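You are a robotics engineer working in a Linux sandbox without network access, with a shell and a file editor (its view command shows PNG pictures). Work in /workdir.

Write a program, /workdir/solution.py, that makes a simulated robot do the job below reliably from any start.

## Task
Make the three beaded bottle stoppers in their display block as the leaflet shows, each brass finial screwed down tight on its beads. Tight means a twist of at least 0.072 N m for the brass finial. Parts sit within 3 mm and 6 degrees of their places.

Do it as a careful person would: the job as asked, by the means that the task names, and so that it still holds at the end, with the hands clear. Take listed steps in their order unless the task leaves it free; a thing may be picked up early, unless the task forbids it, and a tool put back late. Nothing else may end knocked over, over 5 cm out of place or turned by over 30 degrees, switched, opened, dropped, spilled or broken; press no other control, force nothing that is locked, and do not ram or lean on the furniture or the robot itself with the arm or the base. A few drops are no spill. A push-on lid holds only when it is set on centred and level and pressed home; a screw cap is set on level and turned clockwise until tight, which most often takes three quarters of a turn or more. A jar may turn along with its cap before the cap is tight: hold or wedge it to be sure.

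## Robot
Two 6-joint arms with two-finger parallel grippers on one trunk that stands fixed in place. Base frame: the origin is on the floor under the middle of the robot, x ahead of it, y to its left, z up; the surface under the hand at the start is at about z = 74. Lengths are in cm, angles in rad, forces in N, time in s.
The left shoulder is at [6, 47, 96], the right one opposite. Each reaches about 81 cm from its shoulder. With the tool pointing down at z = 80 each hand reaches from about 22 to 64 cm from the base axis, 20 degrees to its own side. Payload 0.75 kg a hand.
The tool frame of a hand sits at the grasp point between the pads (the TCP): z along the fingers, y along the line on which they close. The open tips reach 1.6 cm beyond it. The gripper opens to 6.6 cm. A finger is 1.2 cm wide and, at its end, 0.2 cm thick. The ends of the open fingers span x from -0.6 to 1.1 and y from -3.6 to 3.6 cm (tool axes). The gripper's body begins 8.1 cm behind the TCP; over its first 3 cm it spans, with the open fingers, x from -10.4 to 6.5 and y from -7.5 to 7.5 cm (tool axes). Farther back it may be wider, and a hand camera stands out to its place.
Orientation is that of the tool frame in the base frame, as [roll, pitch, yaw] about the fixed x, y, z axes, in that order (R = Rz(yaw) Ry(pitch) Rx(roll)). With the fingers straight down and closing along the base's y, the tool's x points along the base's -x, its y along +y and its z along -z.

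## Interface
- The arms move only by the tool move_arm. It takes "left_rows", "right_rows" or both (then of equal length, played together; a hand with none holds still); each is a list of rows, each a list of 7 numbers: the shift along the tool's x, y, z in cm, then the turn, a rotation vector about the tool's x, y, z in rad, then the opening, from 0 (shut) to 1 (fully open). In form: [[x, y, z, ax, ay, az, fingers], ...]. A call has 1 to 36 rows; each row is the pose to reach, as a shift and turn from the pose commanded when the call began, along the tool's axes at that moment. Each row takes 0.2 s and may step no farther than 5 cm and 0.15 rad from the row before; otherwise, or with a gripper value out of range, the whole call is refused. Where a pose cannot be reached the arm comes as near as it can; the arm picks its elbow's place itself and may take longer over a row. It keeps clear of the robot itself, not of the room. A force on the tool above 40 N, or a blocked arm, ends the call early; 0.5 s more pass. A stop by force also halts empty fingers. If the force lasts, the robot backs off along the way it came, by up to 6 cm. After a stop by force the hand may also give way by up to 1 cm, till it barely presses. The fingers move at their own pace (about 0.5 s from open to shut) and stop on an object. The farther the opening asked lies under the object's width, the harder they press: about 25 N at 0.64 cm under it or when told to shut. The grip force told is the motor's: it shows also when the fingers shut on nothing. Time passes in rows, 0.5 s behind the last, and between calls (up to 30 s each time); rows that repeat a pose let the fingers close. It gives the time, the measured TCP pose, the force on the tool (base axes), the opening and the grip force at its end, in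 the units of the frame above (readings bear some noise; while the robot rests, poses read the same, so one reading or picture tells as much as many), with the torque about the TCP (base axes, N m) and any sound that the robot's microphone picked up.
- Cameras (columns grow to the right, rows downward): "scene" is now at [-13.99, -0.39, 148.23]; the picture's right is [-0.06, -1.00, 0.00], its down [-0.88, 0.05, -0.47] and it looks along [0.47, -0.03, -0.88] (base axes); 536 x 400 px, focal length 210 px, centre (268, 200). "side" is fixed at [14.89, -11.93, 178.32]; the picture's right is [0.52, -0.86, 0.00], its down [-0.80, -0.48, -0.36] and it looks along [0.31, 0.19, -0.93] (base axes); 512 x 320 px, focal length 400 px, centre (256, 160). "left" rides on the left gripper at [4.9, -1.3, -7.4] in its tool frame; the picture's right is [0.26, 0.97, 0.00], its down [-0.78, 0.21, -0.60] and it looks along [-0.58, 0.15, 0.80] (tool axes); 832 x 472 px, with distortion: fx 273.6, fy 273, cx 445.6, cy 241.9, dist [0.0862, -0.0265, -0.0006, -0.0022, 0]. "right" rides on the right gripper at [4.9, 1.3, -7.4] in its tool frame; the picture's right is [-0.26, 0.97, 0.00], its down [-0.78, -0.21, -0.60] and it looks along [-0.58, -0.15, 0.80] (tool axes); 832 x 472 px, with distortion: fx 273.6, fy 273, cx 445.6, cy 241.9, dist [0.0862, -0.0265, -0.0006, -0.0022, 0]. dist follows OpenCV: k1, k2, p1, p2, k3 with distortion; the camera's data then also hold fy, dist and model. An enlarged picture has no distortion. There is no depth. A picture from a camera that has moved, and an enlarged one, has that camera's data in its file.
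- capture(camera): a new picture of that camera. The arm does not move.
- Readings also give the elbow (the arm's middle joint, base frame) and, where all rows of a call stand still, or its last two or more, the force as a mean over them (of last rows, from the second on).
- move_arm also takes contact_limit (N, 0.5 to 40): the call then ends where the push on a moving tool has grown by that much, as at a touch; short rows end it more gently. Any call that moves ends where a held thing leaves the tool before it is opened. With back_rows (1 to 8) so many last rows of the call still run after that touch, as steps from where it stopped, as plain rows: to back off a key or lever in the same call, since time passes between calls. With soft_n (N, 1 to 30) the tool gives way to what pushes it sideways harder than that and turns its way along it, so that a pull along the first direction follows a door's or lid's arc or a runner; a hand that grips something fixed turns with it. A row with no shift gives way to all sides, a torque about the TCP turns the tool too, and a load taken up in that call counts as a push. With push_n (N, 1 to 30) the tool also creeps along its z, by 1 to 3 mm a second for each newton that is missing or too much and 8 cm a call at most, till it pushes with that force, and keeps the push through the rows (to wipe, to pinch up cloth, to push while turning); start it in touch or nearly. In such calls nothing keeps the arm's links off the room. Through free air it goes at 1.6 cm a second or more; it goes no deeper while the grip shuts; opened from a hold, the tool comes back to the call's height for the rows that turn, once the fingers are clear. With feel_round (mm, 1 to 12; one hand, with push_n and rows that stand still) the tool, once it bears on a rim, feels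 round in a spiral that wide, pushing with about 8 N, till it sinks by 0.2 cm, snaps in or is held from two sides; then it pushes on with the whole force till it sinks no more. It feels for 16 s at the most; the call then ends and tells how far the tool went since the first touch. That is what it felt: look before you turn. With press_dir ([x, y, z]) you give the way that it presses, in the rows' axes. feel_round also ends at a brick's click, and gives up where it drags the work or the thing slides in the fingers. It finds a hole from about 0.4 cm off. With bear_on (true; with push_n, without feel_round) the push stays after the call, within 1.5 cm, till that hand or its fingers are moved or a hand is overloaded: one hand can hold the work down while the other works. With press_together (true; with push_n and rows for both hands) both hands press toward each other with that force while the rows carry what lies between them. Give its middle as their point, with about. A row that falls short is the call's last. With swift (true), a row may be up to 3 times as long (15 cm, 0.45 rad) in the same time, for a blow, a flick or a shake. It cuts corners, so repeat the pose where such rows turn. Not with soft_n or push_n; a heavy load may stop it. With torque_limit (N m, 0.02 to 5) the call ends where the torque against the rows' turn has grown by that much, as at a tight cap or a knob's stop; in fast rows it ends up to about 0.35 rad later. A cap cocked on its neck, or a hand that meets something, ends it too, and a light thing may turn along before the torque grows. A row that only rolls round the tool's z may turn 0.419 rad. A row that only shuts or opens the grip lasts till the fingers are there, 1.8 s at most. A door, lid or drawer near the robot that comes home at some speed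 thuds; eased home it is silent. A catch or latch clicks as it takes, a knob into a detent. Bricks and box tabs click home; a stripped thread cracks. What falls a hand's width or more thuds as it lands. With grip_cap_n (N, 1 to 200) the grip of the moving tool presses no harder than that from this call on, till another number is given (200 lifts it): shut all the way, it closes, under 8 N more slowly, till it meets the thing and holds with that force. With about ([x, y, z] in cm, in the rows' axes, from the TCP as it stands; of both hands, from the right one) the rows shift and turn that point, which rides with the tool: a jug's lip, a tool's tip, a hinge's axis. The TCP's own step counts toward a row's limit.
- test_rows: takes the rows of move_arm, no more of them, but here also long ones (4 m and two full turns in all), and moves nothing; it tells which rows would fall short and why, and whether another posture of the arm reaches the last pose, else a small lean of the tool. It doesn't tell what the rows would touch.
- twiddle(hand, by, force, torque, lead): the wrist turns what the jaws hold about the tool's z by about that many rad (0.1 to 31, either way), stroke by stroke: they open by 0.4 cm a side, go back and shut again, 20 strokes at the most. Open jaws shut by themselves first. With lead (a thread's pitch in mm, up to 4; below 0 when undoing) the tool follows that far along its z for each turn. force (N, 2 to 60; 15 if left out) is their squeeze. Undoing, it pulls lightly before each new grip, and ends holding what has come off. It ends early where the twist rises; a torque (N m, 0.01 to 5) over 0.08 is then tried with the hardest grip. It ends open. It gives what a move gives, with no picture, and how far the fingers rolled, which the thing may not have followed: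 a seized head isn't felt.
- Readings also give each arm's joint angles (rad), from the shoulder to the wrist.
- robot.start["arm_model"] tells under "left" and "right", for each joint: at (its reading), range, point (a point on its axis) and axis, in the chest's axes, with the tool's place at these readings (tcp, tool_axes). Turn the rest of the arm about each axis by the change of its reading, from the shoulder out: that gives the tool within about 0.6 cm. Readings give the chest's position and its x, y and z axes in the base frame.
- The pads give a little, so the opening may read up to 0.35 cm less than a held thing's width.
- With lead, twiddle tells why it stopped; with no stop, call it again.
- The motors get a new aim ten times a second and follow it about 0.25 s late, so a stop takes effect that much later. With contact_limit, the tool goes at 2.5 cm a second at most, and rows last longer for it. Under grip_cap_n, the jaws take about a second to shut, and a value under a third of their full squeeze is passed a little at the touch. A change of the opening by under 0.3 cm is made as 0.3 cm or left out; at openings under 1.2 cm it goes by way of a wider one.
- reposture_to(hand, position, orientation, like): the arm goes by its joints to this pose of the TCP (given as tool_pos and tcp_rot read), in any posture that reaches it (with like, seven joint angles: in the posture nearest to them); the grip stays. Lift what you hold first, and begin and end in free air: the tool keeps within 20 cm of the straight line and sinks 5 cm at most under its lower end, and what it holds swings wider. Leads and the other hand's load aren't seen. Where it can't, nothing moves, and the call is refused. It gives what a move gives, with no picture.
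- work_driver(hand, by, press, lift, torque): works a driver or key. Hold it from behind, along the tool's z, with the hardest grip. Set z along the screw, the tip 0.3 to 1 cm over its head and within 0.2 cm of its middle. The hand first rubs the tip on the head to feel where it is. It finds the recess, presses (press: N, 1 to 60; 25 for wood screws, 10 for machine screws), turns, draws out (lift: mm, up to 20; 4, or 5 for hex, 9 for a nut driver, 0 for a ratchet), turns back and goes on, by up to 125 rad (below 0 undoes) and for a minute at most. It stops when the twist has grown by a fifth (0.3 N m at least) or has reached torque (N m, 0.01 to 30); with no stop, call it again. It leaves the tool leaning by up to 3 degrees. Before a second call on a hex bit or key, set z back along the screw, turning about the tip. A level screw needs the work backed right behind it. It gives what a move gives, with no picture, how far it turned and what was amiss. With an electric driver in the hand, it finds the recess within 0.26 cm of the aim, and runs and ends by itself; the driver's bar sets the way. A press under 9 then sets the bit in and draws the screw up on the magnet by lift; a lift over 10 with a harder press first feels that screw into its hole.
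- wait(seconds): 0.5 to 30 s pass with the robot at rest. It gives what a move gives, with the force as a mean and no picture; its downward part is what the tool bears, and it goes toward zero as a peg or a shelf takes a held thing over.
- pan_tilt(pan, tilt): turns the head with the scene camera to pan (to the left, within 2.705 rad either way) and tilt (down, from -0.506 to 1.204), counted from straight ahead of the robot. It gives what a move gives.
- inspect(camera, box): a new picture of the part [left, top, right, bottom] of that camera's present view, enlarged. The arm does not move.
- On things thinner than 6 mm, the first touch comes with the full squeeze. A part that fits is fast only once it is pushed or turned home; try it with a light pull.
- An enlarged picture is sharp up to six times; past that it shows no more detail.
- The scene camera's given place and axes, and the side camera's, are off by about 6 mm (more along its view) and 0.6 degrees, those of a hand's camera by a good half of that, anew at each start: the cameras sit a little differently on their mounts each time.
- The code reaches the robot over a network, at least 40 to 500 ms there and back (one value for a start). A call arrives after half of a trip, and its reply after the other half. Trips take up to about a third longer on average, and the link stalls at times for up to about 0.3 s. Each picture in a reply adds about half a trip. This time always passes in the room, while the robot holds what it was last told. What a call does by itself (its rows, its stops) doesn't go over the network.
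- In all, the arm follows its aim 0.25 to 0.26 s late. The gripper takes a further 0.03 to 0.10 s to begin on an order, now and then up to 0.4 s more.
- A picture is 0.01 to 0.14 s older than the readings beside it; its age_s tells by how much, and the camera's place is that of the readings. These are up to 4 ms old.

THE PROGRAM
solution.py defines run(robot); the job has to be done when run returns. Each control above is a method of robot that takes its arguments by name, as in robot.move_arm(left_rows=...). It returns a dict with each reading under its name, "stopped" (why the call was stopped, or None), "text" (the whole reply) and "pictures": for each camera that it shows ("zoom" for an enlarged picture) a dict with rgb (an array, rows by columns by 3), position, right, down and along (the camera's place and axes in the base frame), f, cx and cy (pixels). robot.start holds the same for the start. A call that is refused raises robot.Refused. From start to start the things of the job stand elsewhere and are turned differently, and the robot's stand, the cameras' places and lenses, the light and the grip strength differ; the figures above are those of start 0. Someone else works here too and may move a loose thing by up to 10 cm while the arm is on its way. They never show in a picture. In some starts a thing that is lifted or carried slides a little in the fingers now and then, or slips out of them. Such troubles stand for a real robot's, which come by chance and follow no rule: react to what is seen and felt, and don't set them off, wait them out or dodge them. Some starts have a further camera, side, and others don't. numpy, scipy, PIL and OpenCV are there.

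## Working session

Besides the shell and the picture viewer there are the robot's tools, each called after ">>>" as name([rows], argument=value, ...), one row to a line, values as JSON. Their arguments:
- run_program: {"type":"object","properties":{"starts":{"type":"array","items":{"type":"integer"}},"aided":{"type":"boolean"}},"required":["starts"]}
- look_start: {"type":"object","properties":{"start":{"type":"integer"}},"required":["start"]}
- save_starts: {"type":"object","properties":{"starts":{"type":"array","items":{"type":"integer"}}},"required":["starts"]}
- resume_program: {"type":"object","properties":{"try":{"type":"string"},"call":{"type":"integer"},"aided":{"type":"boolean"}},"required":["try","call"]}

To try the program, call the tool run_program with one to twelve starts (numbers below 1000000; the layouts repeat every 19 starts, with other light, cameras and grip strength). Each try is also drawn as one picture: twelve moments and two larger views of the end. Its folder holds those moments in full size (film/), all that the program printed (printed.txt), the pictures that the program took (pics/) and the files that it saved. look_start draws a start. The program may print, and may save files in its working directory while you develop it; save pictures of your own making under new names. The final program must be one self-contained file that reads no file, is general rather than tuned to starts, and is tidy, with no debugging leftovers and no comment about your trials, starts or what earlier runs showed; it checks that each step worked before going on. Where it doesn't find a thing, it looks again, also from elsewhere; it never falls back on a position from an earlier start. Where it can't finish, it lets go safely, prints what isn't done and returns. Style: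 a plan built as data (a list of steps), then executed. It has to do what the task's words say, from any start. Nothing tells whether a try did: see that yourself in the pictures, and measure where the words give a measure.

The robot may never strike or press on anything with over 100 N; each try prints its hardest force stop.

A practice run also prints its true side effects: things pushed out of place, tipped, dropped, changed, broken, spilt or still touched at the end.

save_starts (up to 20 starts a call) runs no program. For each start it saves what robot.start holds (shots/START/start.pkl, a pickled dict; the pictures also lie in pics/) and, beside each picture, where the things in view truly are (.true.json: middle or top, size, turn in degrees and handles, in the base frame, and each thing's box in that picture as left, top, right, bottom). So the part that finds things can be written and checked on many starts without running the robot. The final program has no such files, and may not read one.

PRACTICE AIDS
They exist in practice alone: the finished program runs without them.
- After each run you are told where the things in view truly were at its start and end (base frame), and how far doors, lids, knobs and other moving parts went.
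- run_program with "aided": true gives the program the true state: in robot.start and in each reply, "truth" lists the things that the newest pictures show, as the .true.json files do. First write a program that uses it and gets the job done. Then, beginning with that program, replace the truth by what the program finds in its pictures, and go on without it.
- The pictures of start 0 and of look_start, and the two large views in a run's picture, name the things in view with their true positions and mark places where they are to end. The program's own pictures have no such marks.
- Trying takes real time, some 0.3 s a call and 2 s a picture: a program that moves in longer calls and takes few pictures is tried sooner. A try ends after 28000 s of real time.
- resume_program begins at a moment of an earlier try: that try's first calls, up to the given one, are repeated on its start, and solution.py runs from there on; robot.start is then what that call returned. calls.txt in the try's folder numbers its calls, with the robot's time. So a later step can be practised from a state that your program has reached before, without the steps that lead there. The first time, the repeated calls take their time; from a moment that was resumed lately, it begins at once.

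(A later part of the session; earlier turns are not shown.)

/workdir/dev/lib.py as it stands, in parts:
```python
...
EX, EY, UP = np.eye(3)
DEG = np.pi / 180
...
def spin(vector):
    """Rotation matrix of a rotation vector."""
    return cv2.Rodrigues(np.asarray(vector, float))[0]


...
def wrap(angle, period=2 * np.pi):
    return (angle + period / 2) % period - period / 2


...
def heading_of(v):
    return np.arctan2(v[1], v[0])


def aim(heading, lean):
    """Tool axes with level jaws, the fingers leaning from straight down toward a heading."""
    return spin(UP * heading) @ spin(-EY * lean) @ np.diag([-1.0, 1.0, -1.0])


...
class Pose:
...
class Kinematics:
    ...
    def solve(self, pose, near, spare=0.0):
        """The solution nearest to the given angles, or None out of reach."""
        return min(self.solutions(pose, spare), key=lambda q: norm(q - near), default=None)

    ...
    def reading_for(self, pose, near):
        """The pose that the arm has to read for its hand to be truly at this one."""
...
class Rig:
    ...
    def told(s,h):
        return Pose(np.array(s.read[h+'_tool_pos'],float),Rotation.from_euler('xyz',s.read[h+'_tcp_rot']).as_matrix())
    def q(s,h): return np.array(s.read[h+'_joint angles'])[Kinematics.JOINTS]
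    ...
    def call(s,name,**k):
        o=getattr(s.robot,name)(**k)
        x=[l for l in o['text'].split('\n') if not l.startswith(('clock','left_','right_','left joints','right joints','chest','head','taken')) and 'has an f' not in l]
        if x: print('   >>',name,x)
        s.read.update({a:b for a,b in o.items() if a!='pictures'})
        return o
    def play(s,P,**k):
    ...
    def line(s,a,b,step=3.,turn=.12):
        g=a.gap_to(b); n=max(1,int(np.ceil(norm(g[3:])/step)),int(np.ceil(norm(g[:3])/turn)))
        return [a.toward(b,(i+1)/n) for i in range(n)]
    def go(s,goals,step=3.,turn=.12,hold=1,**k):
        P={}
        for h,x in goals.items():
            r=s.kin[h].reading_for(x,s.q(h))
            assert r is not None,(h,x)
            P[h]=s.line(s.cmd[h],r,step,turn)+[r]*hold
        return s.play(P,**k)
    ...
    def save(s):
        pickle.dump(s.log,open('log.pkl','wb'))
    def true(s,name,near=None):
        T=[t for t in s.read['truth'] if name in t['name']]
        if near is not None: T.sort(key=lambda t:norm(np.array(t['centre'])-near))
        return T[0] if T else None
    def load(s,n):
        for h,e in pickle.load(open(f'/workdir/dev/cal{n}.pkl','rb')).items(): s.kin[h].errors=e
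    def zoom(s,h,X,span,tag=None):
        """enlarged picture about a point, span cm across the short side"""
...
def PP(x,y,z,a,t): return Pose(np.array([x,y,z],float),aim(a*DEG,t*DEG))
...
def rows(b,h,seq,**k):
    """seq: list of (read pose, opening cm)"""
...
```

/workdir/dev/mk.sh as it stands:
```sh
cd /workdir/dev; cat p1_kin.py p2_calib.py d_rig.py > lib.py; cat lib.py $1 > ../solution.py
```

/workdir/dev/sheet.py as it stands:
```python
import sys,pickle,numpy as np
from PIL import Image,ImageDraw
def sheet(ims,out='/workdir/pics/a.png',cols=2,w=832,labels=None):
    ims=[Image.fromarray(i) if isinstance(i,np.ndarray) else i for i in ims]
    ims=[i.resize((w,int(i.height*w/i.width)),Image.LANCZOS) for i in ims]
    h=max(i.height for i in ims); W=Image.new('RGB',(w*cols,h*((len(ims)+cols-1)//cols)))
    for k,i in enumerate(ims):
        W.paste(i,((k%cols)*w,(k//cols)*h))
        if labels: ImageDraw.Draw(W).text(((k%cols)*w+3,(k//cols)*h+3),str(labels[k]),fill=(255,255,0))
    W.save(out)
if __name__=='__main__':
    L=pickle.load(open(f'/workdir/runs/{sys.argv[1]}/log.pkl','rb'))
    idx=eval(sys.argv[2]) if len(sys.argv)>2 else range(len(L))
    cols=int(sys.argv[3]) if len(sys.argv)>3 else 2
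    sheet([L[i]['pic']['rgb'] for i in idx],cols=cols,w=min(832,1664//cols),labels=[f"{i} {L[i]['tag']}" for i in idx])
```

>>> resume_program(try="014_start3", call=252, aided=true)

```text
start 3: the program ran to its end; ended at 613 s after 80 calls; force stops 0; side effects: stopper stem is still touched; picture: runs/019_start3/film.png
truly, at the start (base frame, cm): stopper stem middle [52.1, -18.0, 76.5], turned -90.0 degrees; teal cube bead middle [29.6, 3.2, 76.1], turned 7.0 degrees; white round bead middle [40.8, 12.2, 76.1], turned 173.0 degrees; pink barrel bead middle [59.9, 5.6, 76.1], turned -135.0 degrees; stopper stem middle [52.1, -24.2, 76.5], turned -90.0 degrees; purple cube bead middle [56.7, 26.2, 76.1], turned -86.0 degrees; yellow round bead middle [53.7, 38.1, 76.1], turned -136.0 degrees; teal barrel bead middle [38.9, 3.1, 76.1], turned 164.0 degrees; stopper stem middle [52.1, -30.4, 76.5], turned -90.0 degrees; pink cube bead middle [48.7, 40.1, 76.1], turned 111.0 degrees; blue round bead middle [43.5, 6.4, 76.1], turned -137.0 degrees; white barrel bead middle [38.3, -1.0, 76.1], turned -29.0 degrees; brass finial middle [49.4, -34.6, 76.1], turned -102.0 degrees; brass finial middle [38.3, 7.6, 76.1], turned -130.0 degrees; brass finial middle [41.9, -33.2, 76.1], turned 64.0 degrees; beige project board middle [45.5, 1.0, 75.1], turned -90.0 degrees
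truly, at the end (base frame, cm): stopper stem middle [52.1, -18.0, 76.5], turned -90.0 degrees; teal cube bead middle [39.2, -7.0, 88.4], turned 33.0 degrees; white round bead middle [40.8, 12.2, 76.1], turned 174.0 degrees; pink barrel bead middle [59.9, 5.6, 76.1], turned -135.0 degrees; stopper stem middle [39.3, -7.0, 88.2], turned 3.0 degrees; purple cube bead middle [56.7, 26.2, 76.1], turned -86.0 degrees; yellow round bead middle [53.7, 38.1, 76.1], turned -136.0 degrees; teal barrel bead middle [38.9, 3.1, 76.1], turned 164.0 degrees; stopper stem middle [52.1, -30.4, 76.5], turned -90.0 degrees; pink cube bead middle [48.7, 40.1, 76.1], turned 111.0 degrees; blue round bead middle [39.3, -6.9, 90.2], turned -61.0 degrees; white barrel bead middle [39.3, -6.8, 92.0], turned 96.0 degrees; brass finial middle [49.4, -34.6, 76.1], turned -102.0 degrees; brass finial middle [38.3, 7.6, 76.1], turned -130.0 degrees; brass finial middle [39.3, -6.7, 93.8], turned 64.0 degrees; beige project board middle [45.5, 1.0, 75.1], turned -90.0 degrees
t_top_z': [83.6, 94.4]} {'name': 'brass finial', 'centre': [38.5, -7.7, 94.6], 'size': [1.6, 1.6, 1.7], 'yaw': 59.0, 'tilt': 0, 'foot_top_z': [93.7, 95.4]}
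 t 568.4 tcp [38.4  -7.53 95.28] open 2.99 0.0 F [1.7, 1.7, 1.9] T [-0.09, 0.06, 0.01]  {}
      brass finial [38.5, -7.8, 94.5] yaw 60.0 tilt 0
closed 1.48 -0.01 -0.02 60.0 -1.0 1 tot 0
-4 1.43 0.01 0.01 60.0 -1.0 1 tot 0.0
-8 1.4 0.11 0.15 60.0 0.0 1 tot -1.0
-12 1.4 0.19 0.15 61.0 0.0 1 tot 0.0
-16 1.43 0.21 0.22 62.0 1.0 0 tot 0.0
-20 1.43 0.21 0.18 62.0 1.0 0 tot 0.0
-24 1.46 0.17 0.19 62.0 1.0 0 tot 0.0
-28 1.48 0.159 0.12 63.0 1.0 0 tot 1.0
-32 1.48 0.161 0.12 63.0 1.0 0 tot 1.0
-36 1.4 0.011 0.02 63.0 1.0 1 tot 1.0
-40 1.38 0.07 0.04 63.0 2.0 1 tot 0.0
-44 1.35 0.099 0.05 63.0 2.0 1 tot 0.0
-48 1.35 0.15 0.06 63.0 2.0 1 tot 0.0
-52 1.35 0.13 0.09 63.0 2.0 1 tot 0.0
-56 1.3 0.05 0.02 64.0 2.0 1 tot 1.0
-56 1.3 0.01 0.04 64.0 2.0 1 tot 1.0
-52 1.3 -0.131 -0.11 64.0 2.0 1 tot 1.0
-48 1.25 -0.049 -0.07 64.0 2.0 2 tot 1.0
-44 1.17 -0.02 -0.01 64.0 2.0 2 tot 1.0
   >> move_arm ['stopped in row 1 (right hand): the held thing left the tool; the commanded pose is now the measured one']
STOP stopped in row 1 (right hand): the held thing left the tool; the commanded pose is now the measured one
-40 0.0 -0.01 0.01 64.0 2.0 4 tot 1.0
-36 0.0 0.012 -0.01 64.0 2.0 4 tot 1.0
-32 0.0 0.01 0.02 64.0 2.0 4 tot 1.0
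-28 0.0 0.01 -0.01 64.0 2.0 4 tot 1.0
-24 0.0 -0.0 0.0 64.0 2.0 4 tot 1.0
-20 0.0 -0.009 0.04 64.0 2.0 4 tot 1.0
-16 0.0 -0.029 0.02 64.0 2.0 4 tot 1.0
-12 0.0 0.009 0.07 64.0 2.0 4 tot 1.0
-8 0.0 0.01 -0.02 64.0 3.0 4 tot 0.0
-4 0.0 -0.01 -0.05 64.0 3.0 4 tot 0.0
0 0.0 -0.04 0.02 64.0 3.0 4 tot 0.0
4 0.0 0.011 -0.04 64.0 3.0 4 tot 0.0
8 0.0 0.0 -0.01 64.0 3.0 4 tot 0.0
12 0.0 0.01 -0.01 64.0 3.0 4 tot 0.0
16 0.0 -0.01 0.01 64.0 3.0 4 tot 0.0
20 0.0 -0.0 -0.04 64.0 3.0 4 tot 0.0
24 0.0 -0.01 0.0 64.0 3.0 4 tot 0.0
28 0.0 -0.021 0.02 64.0 3.0 4 tot 0.0
32 0.0 -0.041 -0.05 64.0 3.0 4 tot 0.0
36 0.0 0.009 0.02 64.0 3.0 4 tot 0.0
40 0.0 -0.01 -0.01 64.0 3.0 4 tot 0.0
44 0.0 -0.031 0.01 64.0 3.0 4 tot 0.0
48 0.0 0.011 0.0 64.0 3.0 4 tot 0.0
52 0.0 -0.031 0.02 64.0 3.0 4 tot 0.0
56 0.0 -0.01 0.02 64.0 3.0 4 tot 0.0
60 0.0 0.002 0.06 64.0 3.0 4 tot 0.0
64 0.0 -0.018 -0.04 64.0 3.0 4 tot 0.0
68 0.0 -0.021 0.0 64.0 3.0 4 tot 0.0
72 0.0 -0.012 -0.01 64.0 3.0 4 tot 0.0
76 0.0 -0.068 0.01 64.0 3.0 4 tot 0.0
80 0.0 -0.011 0.01 64.0 3.0 4 tot 0.0
84 0.0 0.02 0.0 64.0 3.0 4 tot 0.0
88 0.0 0.019 0.01 64.0 3.0 4 tot 0.0
```

```bash
cd /workdir; head -40 runs/019_start3/printed.txt
```

```text
[ 0.62 -0.02  2.39  0.87  0.24 -1.12]
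travel [ 0.63 -0.02  2.39  0.87  0.24 -1.11] [ 1.03  0.42  2.28  0.06 -0.99 -0.04]
  lowest 87.47016022144348
[ 1.03  0.42  2.29  0.07 -0.98 -0.05]
 t 542.0 tcp [38.13 -8.04 95.62] open 1.51 23.4 F [3.1, 4.4, -1.7] T [-0.07, 0.07, -0.01]  {}
      brass finial [38.4, -8.0, 94.7] yaw 50.0 tilt 3
 t 542.0 tcp [38.13 -8.04 95.62] open 1.51 23.4 F [3.1, 4.4, -1.7] T [-0.07, 0.07, -0.01]  {}
      stopper stem [38.6, -7.9, 89.1] yaw -11.0 tilt 3
closed t 555.7 tcp [38.1  -7.01 87.99] open 2.76 23.0 F [-1.9, 1.4, 2.0] T [0.07, 0.02, -0.07]  {}
      stopper stem [38.6, -7.9, 89.2] yaw -10.0 tilt 3
{'name': 'stopper stem', 'centre': [38.5, -7.7, 89.0], 'size': [3.0, 2.6, 10.7], 'yaw': -1.0, 'tilt': 0, 'foot_top_z': [83.6, 94.4]} {'name': 'brass finial', 'centre': [38.5, -7.7, 94.6], 'size': [1.6, 1.6, 1.7], 'yaw': 59.0, 'tilt': 0, 'foot_top_z': [93.7, 95.4]}
 t 568.4 tcp [38.4  -7.53 95.28] open 2.99 0.0 F [1.7, 1.7, 1.9] T [-0.09, 0.06, 0.01]  {}
      brass finial [38.5, -7.8, 94.5] yaw 60.0 tilt 0
closed 1.48 -0.01 -0.02 60.0 -1.0 1 tot 0
-4 1.43 0.01 0.01 60.0 -1.0 1 tot 0.0
-8 1.4 0.11 0.15 60.0 0.0 1 tot -1.0
-12 1.4 0.19 0.15 61.0 0.0 1 tot 0.0
-16 1.43 0.21 0.22 62.0 1.0 0 tot 0.0
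-20 1.43 0.21 0.18 62.0 1.0 0 tot 0.0
-24 1.46 0.17 0.19 62.0 1.0 0 tot 0.0
-28 1.48 0.159 0.12 63.0 1.0 0 tot 1.0
-32 1.48 0.161 0.12 63.0 1.0 0 tot 1.0
-36 1.4 0.011 0.02 63.0 1.0 1 tot 1.0
-40 1.38 0.07 0.04 63.0 2.0 1 tot 0.0
-44 1.35 0.099 0.05 63.0 2.0 1 tot 0.0
-48 1.35 0.15 0.06 63.0 2.0 1 tot 0.0
-52 1.35 0.13 0.09 63.0 2.0 1 tot 0.0
-56 1.3 0.05 0.02 64.0 2.0 1 tot 1.0
-56 1.3 0.01 0.04 64.0 2.0 1 tot 1.0
-52 1.3 -0.131 -0.11 64.0 2.0 1 tot 1.0
-48 1.25 -0.049 -0.07 64.0 2.0 2 tot 1.0
-44 1.17 -0.02 -0.01 64.0 2.0 2 tot 1.0
   >> move_arm ['stopped in row 1 (right hand): the held thing left the tool; the commanded pose is now the measured one']
STOP stopped in row 1 (right hand): the held thing left the tool; the commanded pose is now the measured one
-40 0.0 -0.01 0.01 64.0 2.0 4 tot 1.0
-36 0.0 0.012 -0.01 64.0 2.0 4 tot 1.0
-32 0.0 0.01 0.02 64.0 2.0 4 tot 1.0
-28 0.0 0.01 -0.01 64.0 2.0 4 tot 1.0
-24 0.0 -0.0 0.0 64.0 2.0 4 tot 1.0
-20 0.0 -0.009 0.04 64.0 2.0 4 tot 1.0
```

```bash
cd /workdir; cat > dev/e16.py <<'EOF'
def run(robot):
    b=Rig(robot); b.load(3)
    b.base=pickle.load(open('/workdir/shots/3/start.pkl','rb'))['pictures']
    R='right'; S=dict(rel=None,tot=0)
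    def rep(tag):
        f=b.true('finial',np.array([52,-6,87.])); s=b.true('stem',np.array([52,-6,81.])); r=b.read; ba=b.true('barrel',np.array([52,-6,85.]))
        rel=f['yaw']-s['yaw']
        if S['rel'] is not None: S['tot']+=wrap(rel-S['rel'],360)
        S['rel']=rel
        print(tag,b.pose(R).p,round(heading_of(b.pose(R).R[:,2])/DEG),r[R+'_opening'],r[R+'_force'],r[R+'_wrist_torque'],f['yaw'],ba['yaw'],s['yaw'],s['tilt'],'tot',S['tot'])
    try:
        b.go({'left':PP(40,8,86,-55,45)})
        C=np.array([51.7,-5.85,87.05])
        b.zoom('left',C,6)
        K=b.kin[R]
        def pose(a,dz): 
            Rr=aim(a*DEG,30*DEG); o=np.array([.25,.22,0])*min(dz,0)
            return K.reading_for(Pose(C+UP*dz+o-Rr@np.array([.2,0,.9]),Rr),b.q(R))
        rep('start')
        for dz in (-2,-3,-3,-4):
            rows(b,R,[(pose(a,.5),2.6) for a in np.linspace(25,65,7)]+[(pose(65,.3),2.6),(pose(65,.3),0),(pose(65,.3),0)])
            rows(b,R,[(pose(65,z),0) for z in np.linspace(.3,dz,8)]); rep(f'pressed {dz}')
            for a in (55,45,35,25):
                rows(b,R,[(pose(x,dz),0) for x in np.linspace(a+10,a,4)[1:]]); rep(f'   {a}')
            b.zoom('left',C,6)
            rows(b,R,[(pose(25,z),0) for z in np.linspace(dz,.3,5)]+[(pose(25,.5),2.6)]*2); rep('  open')
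    finally:
        b.save()
EOF
sh dev/mk.sh e16.py
```

```text
(no output)
```

>>> resume_program(try="014_start3", call=252, aided=true)

```text
start 3: the program ran to its end; ended at 584 s after 34 calls; force stops 0; side effects: stopper finial is still touched; picture: runs/020_start3/film.png
truly, at the start (base frame, cm): stopper stem middle [52.1, -18.0, 76.5], turned -90.0 degrees; teal cube bead middle [29.6, 3.2, 76.1], turned 7.0 degrees; white round bead middle [40.8, 12.2, 76.1], turned 173.0 degrees; pink barrel bead middle [59.9, 5.6, 76.1], turned -135.0 degrees; stopper stem middle [52.1, -24.2, 76.5], turned -90.0 degrees; purple cube bead middle [56.7, 26.2, 76.1], turned -86.0 degrees; yellow round bead middle [53.7, 38.1, 76.1], turned -136.0 degrees; teal barrel bead middle [38.9, 3.1, 76.1], turned 164.0 degrees; stopper stem middle [52.1, -30.4, 76.5], turned -90.0 degrees; pink cube bead middle [48.7, 40.1, 76.1], turned 111.0 degrees; blue round bead middle [43.5, 6.4, 76.1], turned -137.0 degrees; white barrel bead middle [38.3, -1.0, 76.1], turned -29.0 degrees; brass finial middle [49.4, -34.6, 76.1], turned -102.0 degrees; brass finial middle [38.3, 7.6, 76.1], turned -130.0 degrees; brass finial middle [41.9, -33.2, 76.1], turned 64.0 degrees; beige project board middle [45.5, 1.0, 75.1], turned -90.0 degrees
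truly, at the end (base frame, cm): stopper stem middle [52.1, -18.0, 76.5], turned -90.0 degrees; teal cube bead middle [52.3, -4.7, 81.8], turned 19.0 degrees; white round bead middle [40.8, 12.2, 76.1], turned 174.0 degrees; pink barrel bead middle [59.9, 5.6, 76.1], turned -135.0 degrees; stopper stem middle [52.4, -4.8, 81.5], turned -11.0 degrees; purple cube bead middle [56.7, 26.2, 76.1], turned -86.0 degrees; yellow round bead middle [53.7, 38.1, 76.1], turned -136.0 degrees; teal barrel bead middle [38.9, 3.1, 76.1], turned 164.0 degrees; stopper stem middle [52.1, -30.4, 76.5], turned -90.0 degrees; pink cube bead middle [48.7, 40.1, 76.1], turned 111.0 degrees; blue round bead middle [52.4, -4.7, 83.6], turned -75.0 degrees; white barrel bead middle [52.5, -4.5, 85.3], turned 82.0 degrees; brass finial middle [49.5, -34.6, 76.1], turned -102.0 degrees; brass finial middle [38.3, 7.6, 76.1], turned -130.0 degrees; brass finial middle [52.5, -4.4, 87.1], turned 50.0 degrees; display block middle [52.2, 2.0, 77.3], turned -90.0 degrees
start [51.5  -6.37 87.58] 23 2.65 [-1.1, -0.3, -1.1] [0.01, 0.02, 0.02] 48.0 81.0 -12.0 0 tot 0
pressed -2 [52.13 -5.85 89.41] 63 0.0 [0.5, -0.1, 16.4] [-0.07, 0.02, 0.06] 49.0 82.0 -11.0 4 tot 0.0
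   55 [52.22 -5.91 89.4 ] 54 0.0 [1.6, 0.2, 15.4] [-0.04, 0.03, 0.03] 49.0 82.0 -11.0 4 tot 0.0
   45 [52.23 -5.92 89.37] 45 0.0 [-1.7, -0.8, 14.7] [0.06, -0.08, 0.0] 49.0 82.0 -11.0 4 tot 0.0
   35 [52.13 -5.9  89.34] 36 0.0 [-0.6, -1.0, 12.8] [0.06, -0.05, -0.04] 49.0 82.0 -11.0 4 tot 0.0
   25 [52.02 -6.18 89.14] 27 0.0 [-3.5, -4.0, 14.1] [0.08, -0.06, 0.01] 49.0 82.0 -11.0 4 tot 0.0
  open [51.57 -5.93 89.26] 25 2.6 [-3.7, -3.5, -1.6] [0.0, -0.09, 0.0] 49.0 82.0 -11.0 0 tot 0.0
pressed -3 [52.17 -5.92 89.32] 62 0.0 [-0.1, -1.0, 20.4] [-0.04, 0.05, 0.04] 51.0 83.0 -10.0 4 tot 1.0
   55 [52.25 -5.89 89.29] 53 0.0 [-0.5, -1.0, 20.5] [0.04, 0.07, 0.06] 51.0 83.0 -10.0 5 tot 1.0
   45 [52.22 -5.86 89.27] 45 0.0 [-0.2, -1.7, 20.7] [-0.03, 0.01, 0.05] 50.0 83.0 -10.0 5 tot 0.0
   35 [52.08 -5.91 89.2 ] 36 0.0 [-1.0, -1.4, 17.7] [0.01, 0.04, 0.0] 50.0 83.0 -10.0 5 tot 0.0
   25 [51.97 -6.09 88.97] 27 0.0 [-4.6, -4.0, 18.0] [0.09, -0.06, 0.01] 50.0 83.0 -10.0 5 tot 0.0
  open [52.06 -6.94 88.36] 23 2.55 [-2.4, -4.8, -1.2] [0.01, -0.03, 0.01] 50.0 83.0 -11.0 4 tot 1.0
pressed -3 [52.05 -5.77 89.06] 62 0.0 [-0.5, 0.1, 20.3] [0.03, -0.03, 0.09] 48.0 81.0 -13.0 3 tot 1.0
   55 [51.95 -5.73 89.04] 54 0.0 [-0.4, -0.5, 19.5] [0.06, -0.02, 0.08] 48.0 80.0 -13.0 4 tot 1.0
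   45 [51.82 -5.65 89.01] 45 0.0 [-0.7, 0.2, 19.0] [0.06, -0.03, 0.03] 48.0 80.0 -13.0 4 tot 1.0
   35 [51.7 -5.6 89. ] 37 0.0 [-2.4, -1.5, 16.2] [0.13, -0.17, 0.04] 47.0 80.0 -13.0 3 tot 0.0
   25 [51.45 -5.59 88.96] 27 0.0 [-4.4, -3.0, 17.4] [0.1, -0.15, 0.06] 47.0 79.0 -14.0 2 tot 1.0
  open [51.47 -5.87 89.19] 26 2.6 [-3.7, -3.6, 0.3] [0.04, -0.06, 0.0] 47.0 80.0 -13.0 0 tot 0.0
pressed -4 [52.16 -5.77 89.15] 61 0.0 [0.4, 0.7, 26.5] [0.07, 0.02, 0.0] 48.0 81.0 -12.0 3 tot 0.0
   55 [52.13 -5.72 89.14] 53 0.0 [1.4, -0.6, 25.1] [0.06, 0.01, 0.05] 48.0 80.0 -13.0 4 tot 1.0
   45 [52.09 -5.67 89.08] 44 0.0 [-2.2, -1.4, 25.4] [0.04, -0.07, 0.0] 48.0 80.0 -13.0 4 tot 1.0
   35 [51.99 -5.64 89.08] 37 0.0 [-1.9, -1.6, 21.6] [0.09, -0.12, 0.0] 47.0 80.0 -13.0 4 tot 0.0
   25 [50.83 -6.71 85.17] 26 0.0 [-1.9, -1.0, 0.4] [0.1, -0.06, -0.01] 48.0 81.0 -12.0 0 tot 0.0
  open [51.9  -6.7  88.07] 24 2.57 [-1.5, -3.5, -1.4] [0.02, -0.06, 0.01] 50.0 82.0 -11.0 3 tot 1.0
```

```bash
cd /workdir; head -8 runs/020_start3/printed.txt; python3 dev/sheet.py 020_start3 "[0,1,2,4]"
```

```text
start [51.5  -6.37 87.58] 23 2.65 [-1.1, -0.3, -1.1] [0.01, 0.02, 0.02] 48.0 81.0 -12.0 0 tot 0
pressed -2 [52.13 -5.85 89.41] 63 0.0 [0.5, -0.1, 16.4] [-0.07, 0.02, 0.06] 49.0 82.0 -11.0 4 tot 0.0
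   55 [52.22 -5.91 89.4 ] 54 0.0 [1.6, 0.2, 15.4] [-0.04, 0.03, 0.03] 49.0 82.0 -11.0 4 tot 0.0
   45 [52.23 -5.92 89.37] 45 0.0 [-1.7, -0.8, 14.7] [0.06, -0.08, 0.0] 49.0 82.0 -11.0 4 tot 0.0
   35 [52.13 -5.9  89.34] 36 0.0 [-0.6, -1.0, 12.8] [0.06, -0.05, -0.04] 49.0 82.0 -11.0 4 tot 0.0
   25 [52.02 -6.18 89.14] 27 0.0 [-3.5, -4.0, 14.1] [0.08, -0.06, 0.01] 49.0 82.0 -11.0 4 tot 0.0
  open [51.57 -5.93 89.26] 25 2.6 [-3.7, -3.5, -1.6] [0.0, -0.09, 0.0] 49.0 82.0 -11.0 0 tot 0.0
pressed -3 [52.17 -5.92 89.32] 62 0.0 [-0.1, -1.0, 20.4] [-0.04, 0.05, 0.04] 51.0 83.0 -10.0 4 tot 1.0
```

View /workdir/pics/a.png

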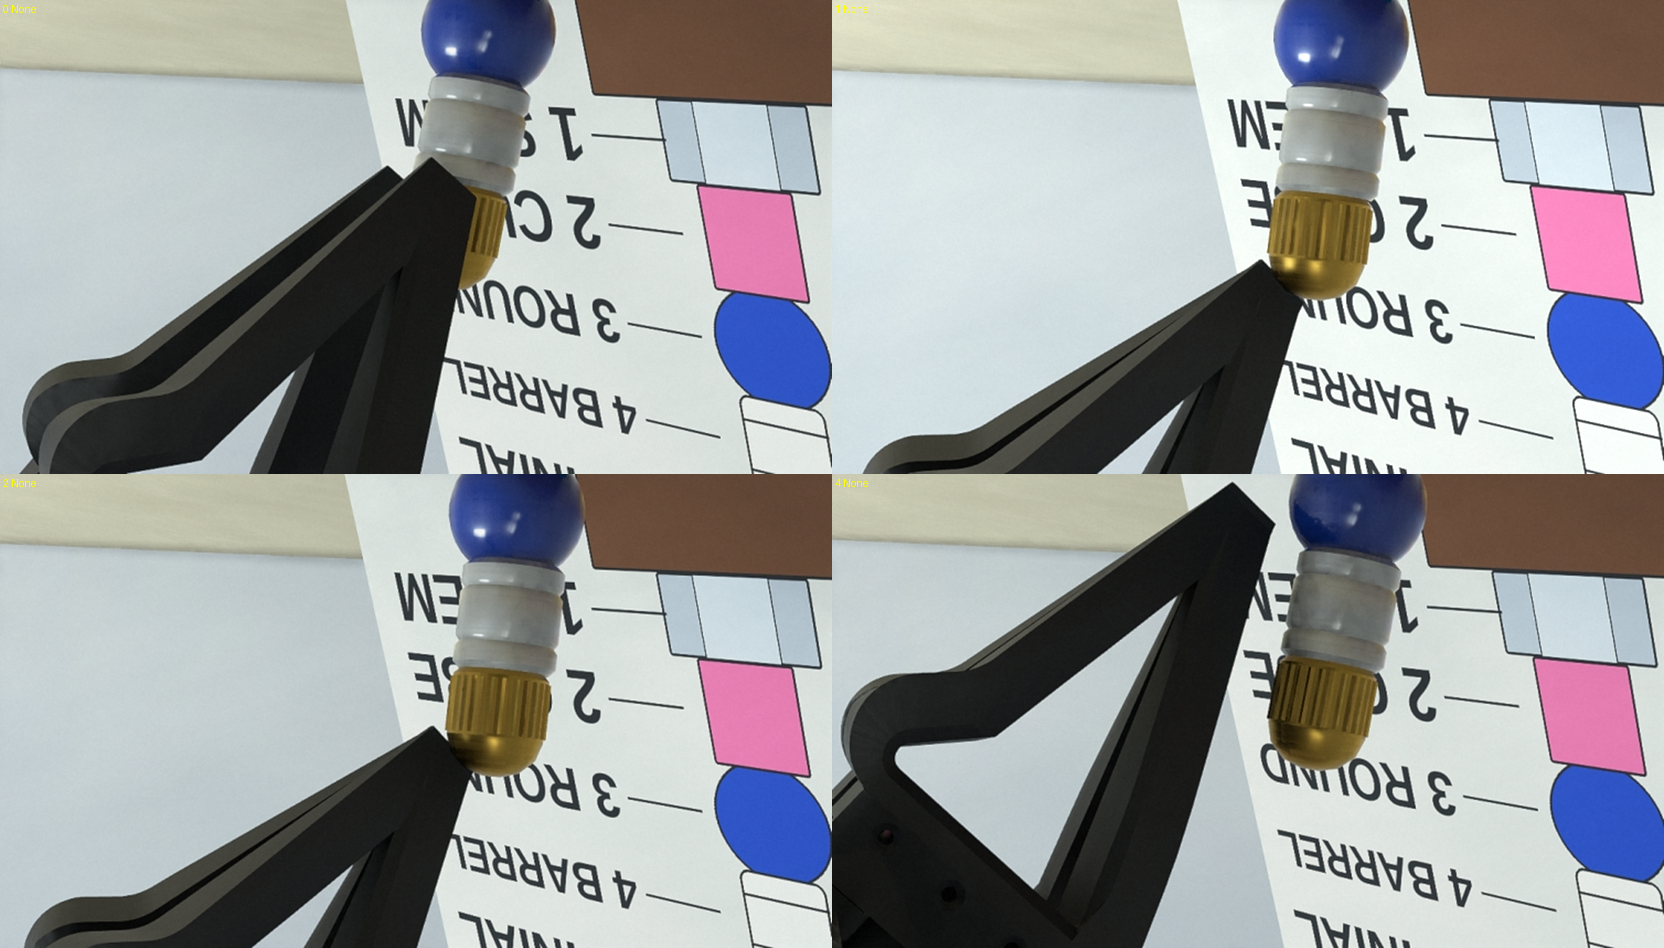

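View /workdir/runs/013_start3/film.png

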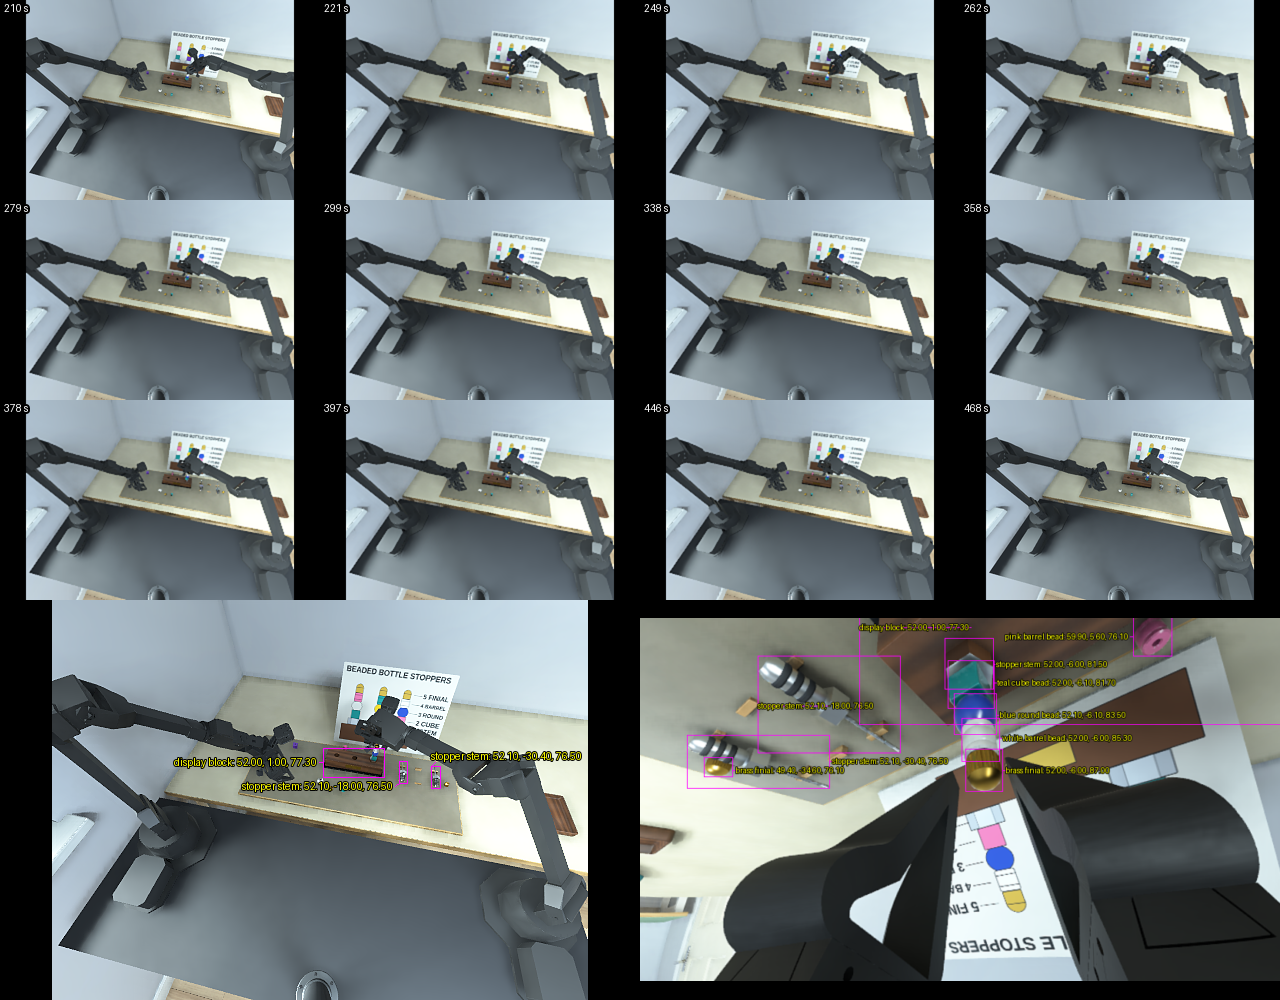

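```bash
cd /workdir; cat > dev/e17.py <<'EOF'
def run(robot):
    b=Rig(robot); rng=np.random.default_rng(1); D=[]
    t0=time.time()
    try:
        for h,sg in (('right',1),('left',-1)):
            o=b.call('reposture_to',hand=h,position=[25,-35*sg,100],orientation=[np.pi,0,np.pi])
            b.cmd[h]=Pose(np.array([25,-35*sg,100.]),aim(0,0))
            print(o['text'])
        for h,sg in (('right',1),('left',-1)):
            K=b.kin[h]
            for P in [PP(50,-3*sg,92,42*sg,30),PP(38,-8*sg,83,20*sg,30),PP(30,-40*sg,83,0,0),PP(45,-30*sg,84,0,-20)][:4 if sg>0 else 1]:
                for i in range(26):
                    s=0 if i==0 else rng.choice([.1,.3,1,2.5])
                    X=P if i==0 else Pose(X.p+np.clip(P.p+rng.uniform(-1,1,3)*2.5-X.p,-s,s),spin(rng.normal(size=3)*.02*s)@P.R)
                    q0=K.solve(b.told(h),b.q(h)); c0=K.solve(b.cmd[h],b.q(h)); hold=int(rng.integers(0,3))
                    o=b.play({h:b.line(b.cmd[h],X,3,.12)+[X]*hold})
                    r1=b.told(h)
                    if i%5==0: b.call('wait',seconds=1)
                    D.append(dict(h=h,q0=q0,c0=c0,c=K.solve(X,b.q(h)),q=K.solve(r1,b.q(h)),q2=K.solve(b.told(h),b.q(h)),qr=b.q(h),hold=hold,i=i,t=b.read['clock']))
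            b.go({h:Pose(np.array([25,-35*sg,100.]),aim(0,0))})
        print(time.time()-t0,len(D))
    finally:
        pickle.dump(D,open('lag.pkl','wb'))
EOF
sh dev/mk.sh e17.py
```

```text
(no output)
```

>>> run_program(starts=[0,5])

```text
start 0: the program ran to its end; ended at 253 s after 164 calls; force stops 0; side effects: none; picture: runs/021_start0/film.png
truly, at the start (base frame, cm): stopper stem middle [52.1, -18.0, 76.5], turned -90.0 degrees; teal cube bead middle [32.1, 32.4, 76.1], turned 151.0 degrees; white round bead middle [39.4, 18.5, 76.1], turned -56.0 degrees; pink barrel bead middle [55.5, 20.2, 76.1], turned 124.0 degrees; stopper stem middle [52.1, -24.2, 76.5], turned -90.0 degrees; purple cube bead middle [40.5, 1.8, 76.1], turned -173.0 degrees; yellow round bead middle [57.6, 32.7, 76.1], turned 2.0 degrees; teal barrel bead middle [46.0, 31.0, 76.1], turned 95.0 degrees; stopper stem middle [52.1, -30.4, 76.5], turned -90.0 degrees; pink cube bead middle [27.6, 13.9, 74.9], turned -50.0 degrees; blue round bead middle [38.1, 13.8, 76.1], turned 145.0 degrees; white barrel bead middle [27.6, 35.5, 74.8], turned 45.0 degrees; brass finial middle [42.0, -17.7, 76.1], turned -150.0 degrees; brass finial middle [30.5, -6.0, 76.1], turned 142.0 degrees; brass finial middle [57.3, -13.5, 76.1], turned 31.0 degrees; display block middle [52.0, 1.0, 77.3], turned -90.0 degrees
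truly, at the end (base frame, cm): stopper stem middle [52.1, -18.0, 76.5], turned -90.0 degrees; teal cube bead middle [32.1, 32.4, 76.1], turned 151.0 degrees; white round bead middle [39.4, 18.5, 76.1], turned -56.0 degrees; pink barrel bead middle [55.5, 20.2, 76.1], turned 124.0 degrees; stopper stem middle [52.1, -24.2, 76.5], turned -90.0 degrees; purple cube bead middle [40.5, 1.8, 76.1], turned -173.0 degrees; yellow round bead middle [57.6, 32.7, 76.1], turned 2.0 degrees; teal barrel bead middle [46.0, 31.0, 76.1], turned 95.0 degrees; stopper stem middle [52.1, -30.4, 76.5], turned -90.0 degrees; pink cube bead middle [27.6, 13.9, 74.9], turned -50.0 degrees; blue round bead middle [38.1, 13.8, 76.1], turned 145.0 degrees; white barrel bead middle [27.6, 35.5, 74.8], turned 45.0 degrees; brass finial middle [42.0, -17.7, 76.1], turned -150.0 degrees; brass finial middle [30.5, -6.0, 76.1], turned 142.0 degrees; brass finial middle [57.3, -13.5, 76.1], turned 31.0 degrees
clock: 2.0
left_tool_pos: [35.8, 21.65, 106.67]
left_tcp_rot: [3.13, -0.009, 3.14]
left_force: [-0.2, 0.1, 0.0]
left_wrist_torque: [0.01, 0.02, -0.02]
left_opening: 6.6
left_finger_force: 0.0
left_joint angles: [0.707, 0.119, 0.0, 1.4, -0.003, 1.637, 0.703]
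left_elbow: [13.19, 40.92, 125.11]
right_tool_pos: [25.0, -34.92, 99.71]
right_tcp_rot: [-3.133, -0.014, 3.136]
right_force: [2.4, 1.1, 1.1]
right_wrist_torque: [-0.01, 0.1, 0.0]
right_opening: 6.6
right_finger_force: 0.0
right_joint angles: [0.565, -0.41, 0.0, 2.189, 0.002, 1.381, 0.571]
right_elbow: [0.5, -50.5, 125.9]
chest position: [0.01, 0.0, 96.02]
chest axes: [[1.0, 0.0, 0.0], [0.0, 1.0, 0.0], [0.0, 0.0, 1.0]]
head pan, tilt: [-0.056, 1.08]
clock: 4.1
left_tool_pos: [24.96, 34.97, 99.74]
left_tcp_rot: [3.131, -0.012, 3.14]
left_force: [2.5, -1.3, 1.4]
left_wrist_torque: [0.06, 0.06, 0.0]
left_opening: 6.6
left_finger_force: 0.1
left_joint angles: [0.565, -0.412, 0.0, 2.19, -0.002, 1.381, 0.564]
left_elbow: [0.39, 50.51, 125.9]
right_tool_pos: [24.94, -34.96, 99.66]
right_tcp_rot: [-3.133, -0.016, 3.136]
right_force: [2.3, 0.9, 0.6]
right_wrist_torque: [-0.04, 0.04, 0.0]
right_opening: 6.6
right_finger_force: 0.1
right_joint angles: [0.565, -0.41, 0.0, 2.192, 0.002, 1.379, 0.571]
right_elbow: [0.5, -50.5, 125.9]
chest position: [0.01, 0.0, 96.02]
chest axes: [[1.0, 0.0, 0.0], [0.0, 1.0, 0.0], [0.0, 0.0, 1.0]]
head pan, tilt: [-0.056, 1.08]
221.60109543800354 130

start 5: the program ran to its end; ended at 218 s after 164 calls; force stops 0; side effects: none; picture: runs/021_start5/film.png
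truly, at the start (base frame, cm): stopper stem middle [52.1, -18.0, 76.5], turned -90.0 degrees; teal cube bead middle [41.1, 42.4, 74.9], turned -87.0 degrees; white round bead middle [33.7, 18.1, 76.1], turned -61.0 degrees; pink barrel bead middle [60.1, 11.7, 76.1], turned -32.0 degrees; stopper stem middle [52.1, -24.2, 76.5], turned -90.0 degrees; purple cube bead middle [57.7, 22.8, 76.1], turned -154.0 degrees; yellow round bead middle [60.0, 7.4, 76.1], turned -10.0 degrees; teal barrel bead middle [47.7, 39.1, 76.1], turned 86.0 degrees; stopper stem middle [52.1, -30.4, 76.5], turned -90.0 degrees; pink cube bead middle [35.7, 38.3, 76.1], turned 132.0 degrees; blue round bead middle [36.9, 33.6, 76.1], turned 56.0 degrees; white barrel bead middle [31.8, 10.9, 76.1], turned -5.0 degrees; brass finial middle [45.0, -40.3, 74.9], turned 172.0 degrees; brass finial middle [36.9, 5.7, 76.1], turned -1.0 degrees; brass finial middle [58.6, -9.6, 76.1], turned 148.0 degrees; beige project board middle [45.5, 1.0, 75.1], turned -90.0 degrees
truly, at the end (base frame, cm): stopper stem middle [52.1, -18.0, 76.5], turned -90.0 degrees; teal cube bead middle [41.1, 42.4, 74.9], turned -87.0 degrees; white round bead middle [33.7, 18.1, 76.1], turned -61.0 degrees; pink barrel bead middle [60.1, 11.7, 76.1], turned -32.0 degrees; stopper stem middle [52.1, -24.2, 76.5], turned -90.0 degrees; purple cube bead middle [57.7, 22.8, 76.1], turned -154.0 degrees; yellow round bead middle [60.0, 7.4, 76.1], turned -10.0 degrees; teal barrel bead middle [47.7, 39.1, 76.1], turned 86.0 degrees; stopper stem middle [52.1, -30.4, 76.5], turned -90.0 degrees; pink cube bead middle [35.7, 38.3, 76.1], turned 132.0 degrees; blue round bead middle [36.9, 33.6, 76.1], turned 56.0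 degrees; white barrel bead middle [31.8, 10.9, 76.1], turned -5.0 degrees; brass finial middle [45.0, -40.3, 74.9], turned 172.0 degrees; brass finial middle [36.9, 5.7, 76.1], turned -1.0 degrees; brass finial middle [58.6, -9.6, 76.1], turned 148.0 degrees
clock: 1.8
left_tool_pos: [27.22, 9.78, 108.13]
left_tcp_rot: [3.129, -0.007, 3.138]
left_force: [-0.9, 0.2, -1.6]
left_wrist_torque: [-0.06, -0.02, -0.02]
left_opening: 6.61
left_finger_force: 0.0
left_joint angles: [1.052, 0.262, 0.0, 1.154, 0.0, 1.742, 1.049]
left_elbow: [12.71, 35.28, 123.41]
right_tool_pos: [25.01, -35.0, 99.75]
right_tcp_rot: [-3.127, -0.011, -3.142]
right_force: [1.6, 1.1, 0.3]
right_wrist_torque: [-0.08, 0.04, 0.05]
right_opening: 6.61
right_finger_force: 0.0
right_joint angles: [0.567, -0.412, 0.0, 2.189, -0.005, 1.381, 0.565]
right_elbow: [0.51, -50.5, 125.9]
chest position: [0.02, -0.01, 96.0]
chest axes: [[1.0, 0.0, 0.0], [0.0, 1.0, 0.0], [0.0, 0.0, 1.0]]
head pan, tilt: [0.145, 0.922]
clock: 3.9
left_tool_pos: [24.95, 34.91, 99.7]
left_tcp_rot: [3.131, -0.018, -3.141]
left_force: [1.9, -1.4, 1.5]
left_wrist_torque: [0.06, 0.06, 0.02]
left_opening: 6.61
left_finger_force: 0.0
left_joint angles: [0.567, -0.408, 0.0, 2.189, 0.0, 1.384, 0.567]
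left_elbow: [0.6, 50.51, 125.89]
right_tool_pos: [24.97, -35.01, 99.71]
right_tcp_rot: [-3.129, -0.012, -3.14]
right_force: [1.4, 1.9, 1.5]
right_wrist_torque: [-0.07, 0.01, 0.0]
right_opening: 6.61
right_finger_force: 0.1
right_joint angles: [0.565, -0.412, 0.0, 2.19, -0.003, 1.381, 0.565]
right_elbow: [0.51, -50.5, 125.9]
chest position: [0.02, -0.01, 96.0]
chest axes: [[1.0, 0.0, 0.0], [0.0, 1.0, 0.0], [0.0, 0.0, 1.0]]
head pan, tilt: [0.145, 0.922]
195.93410229682922 130
```

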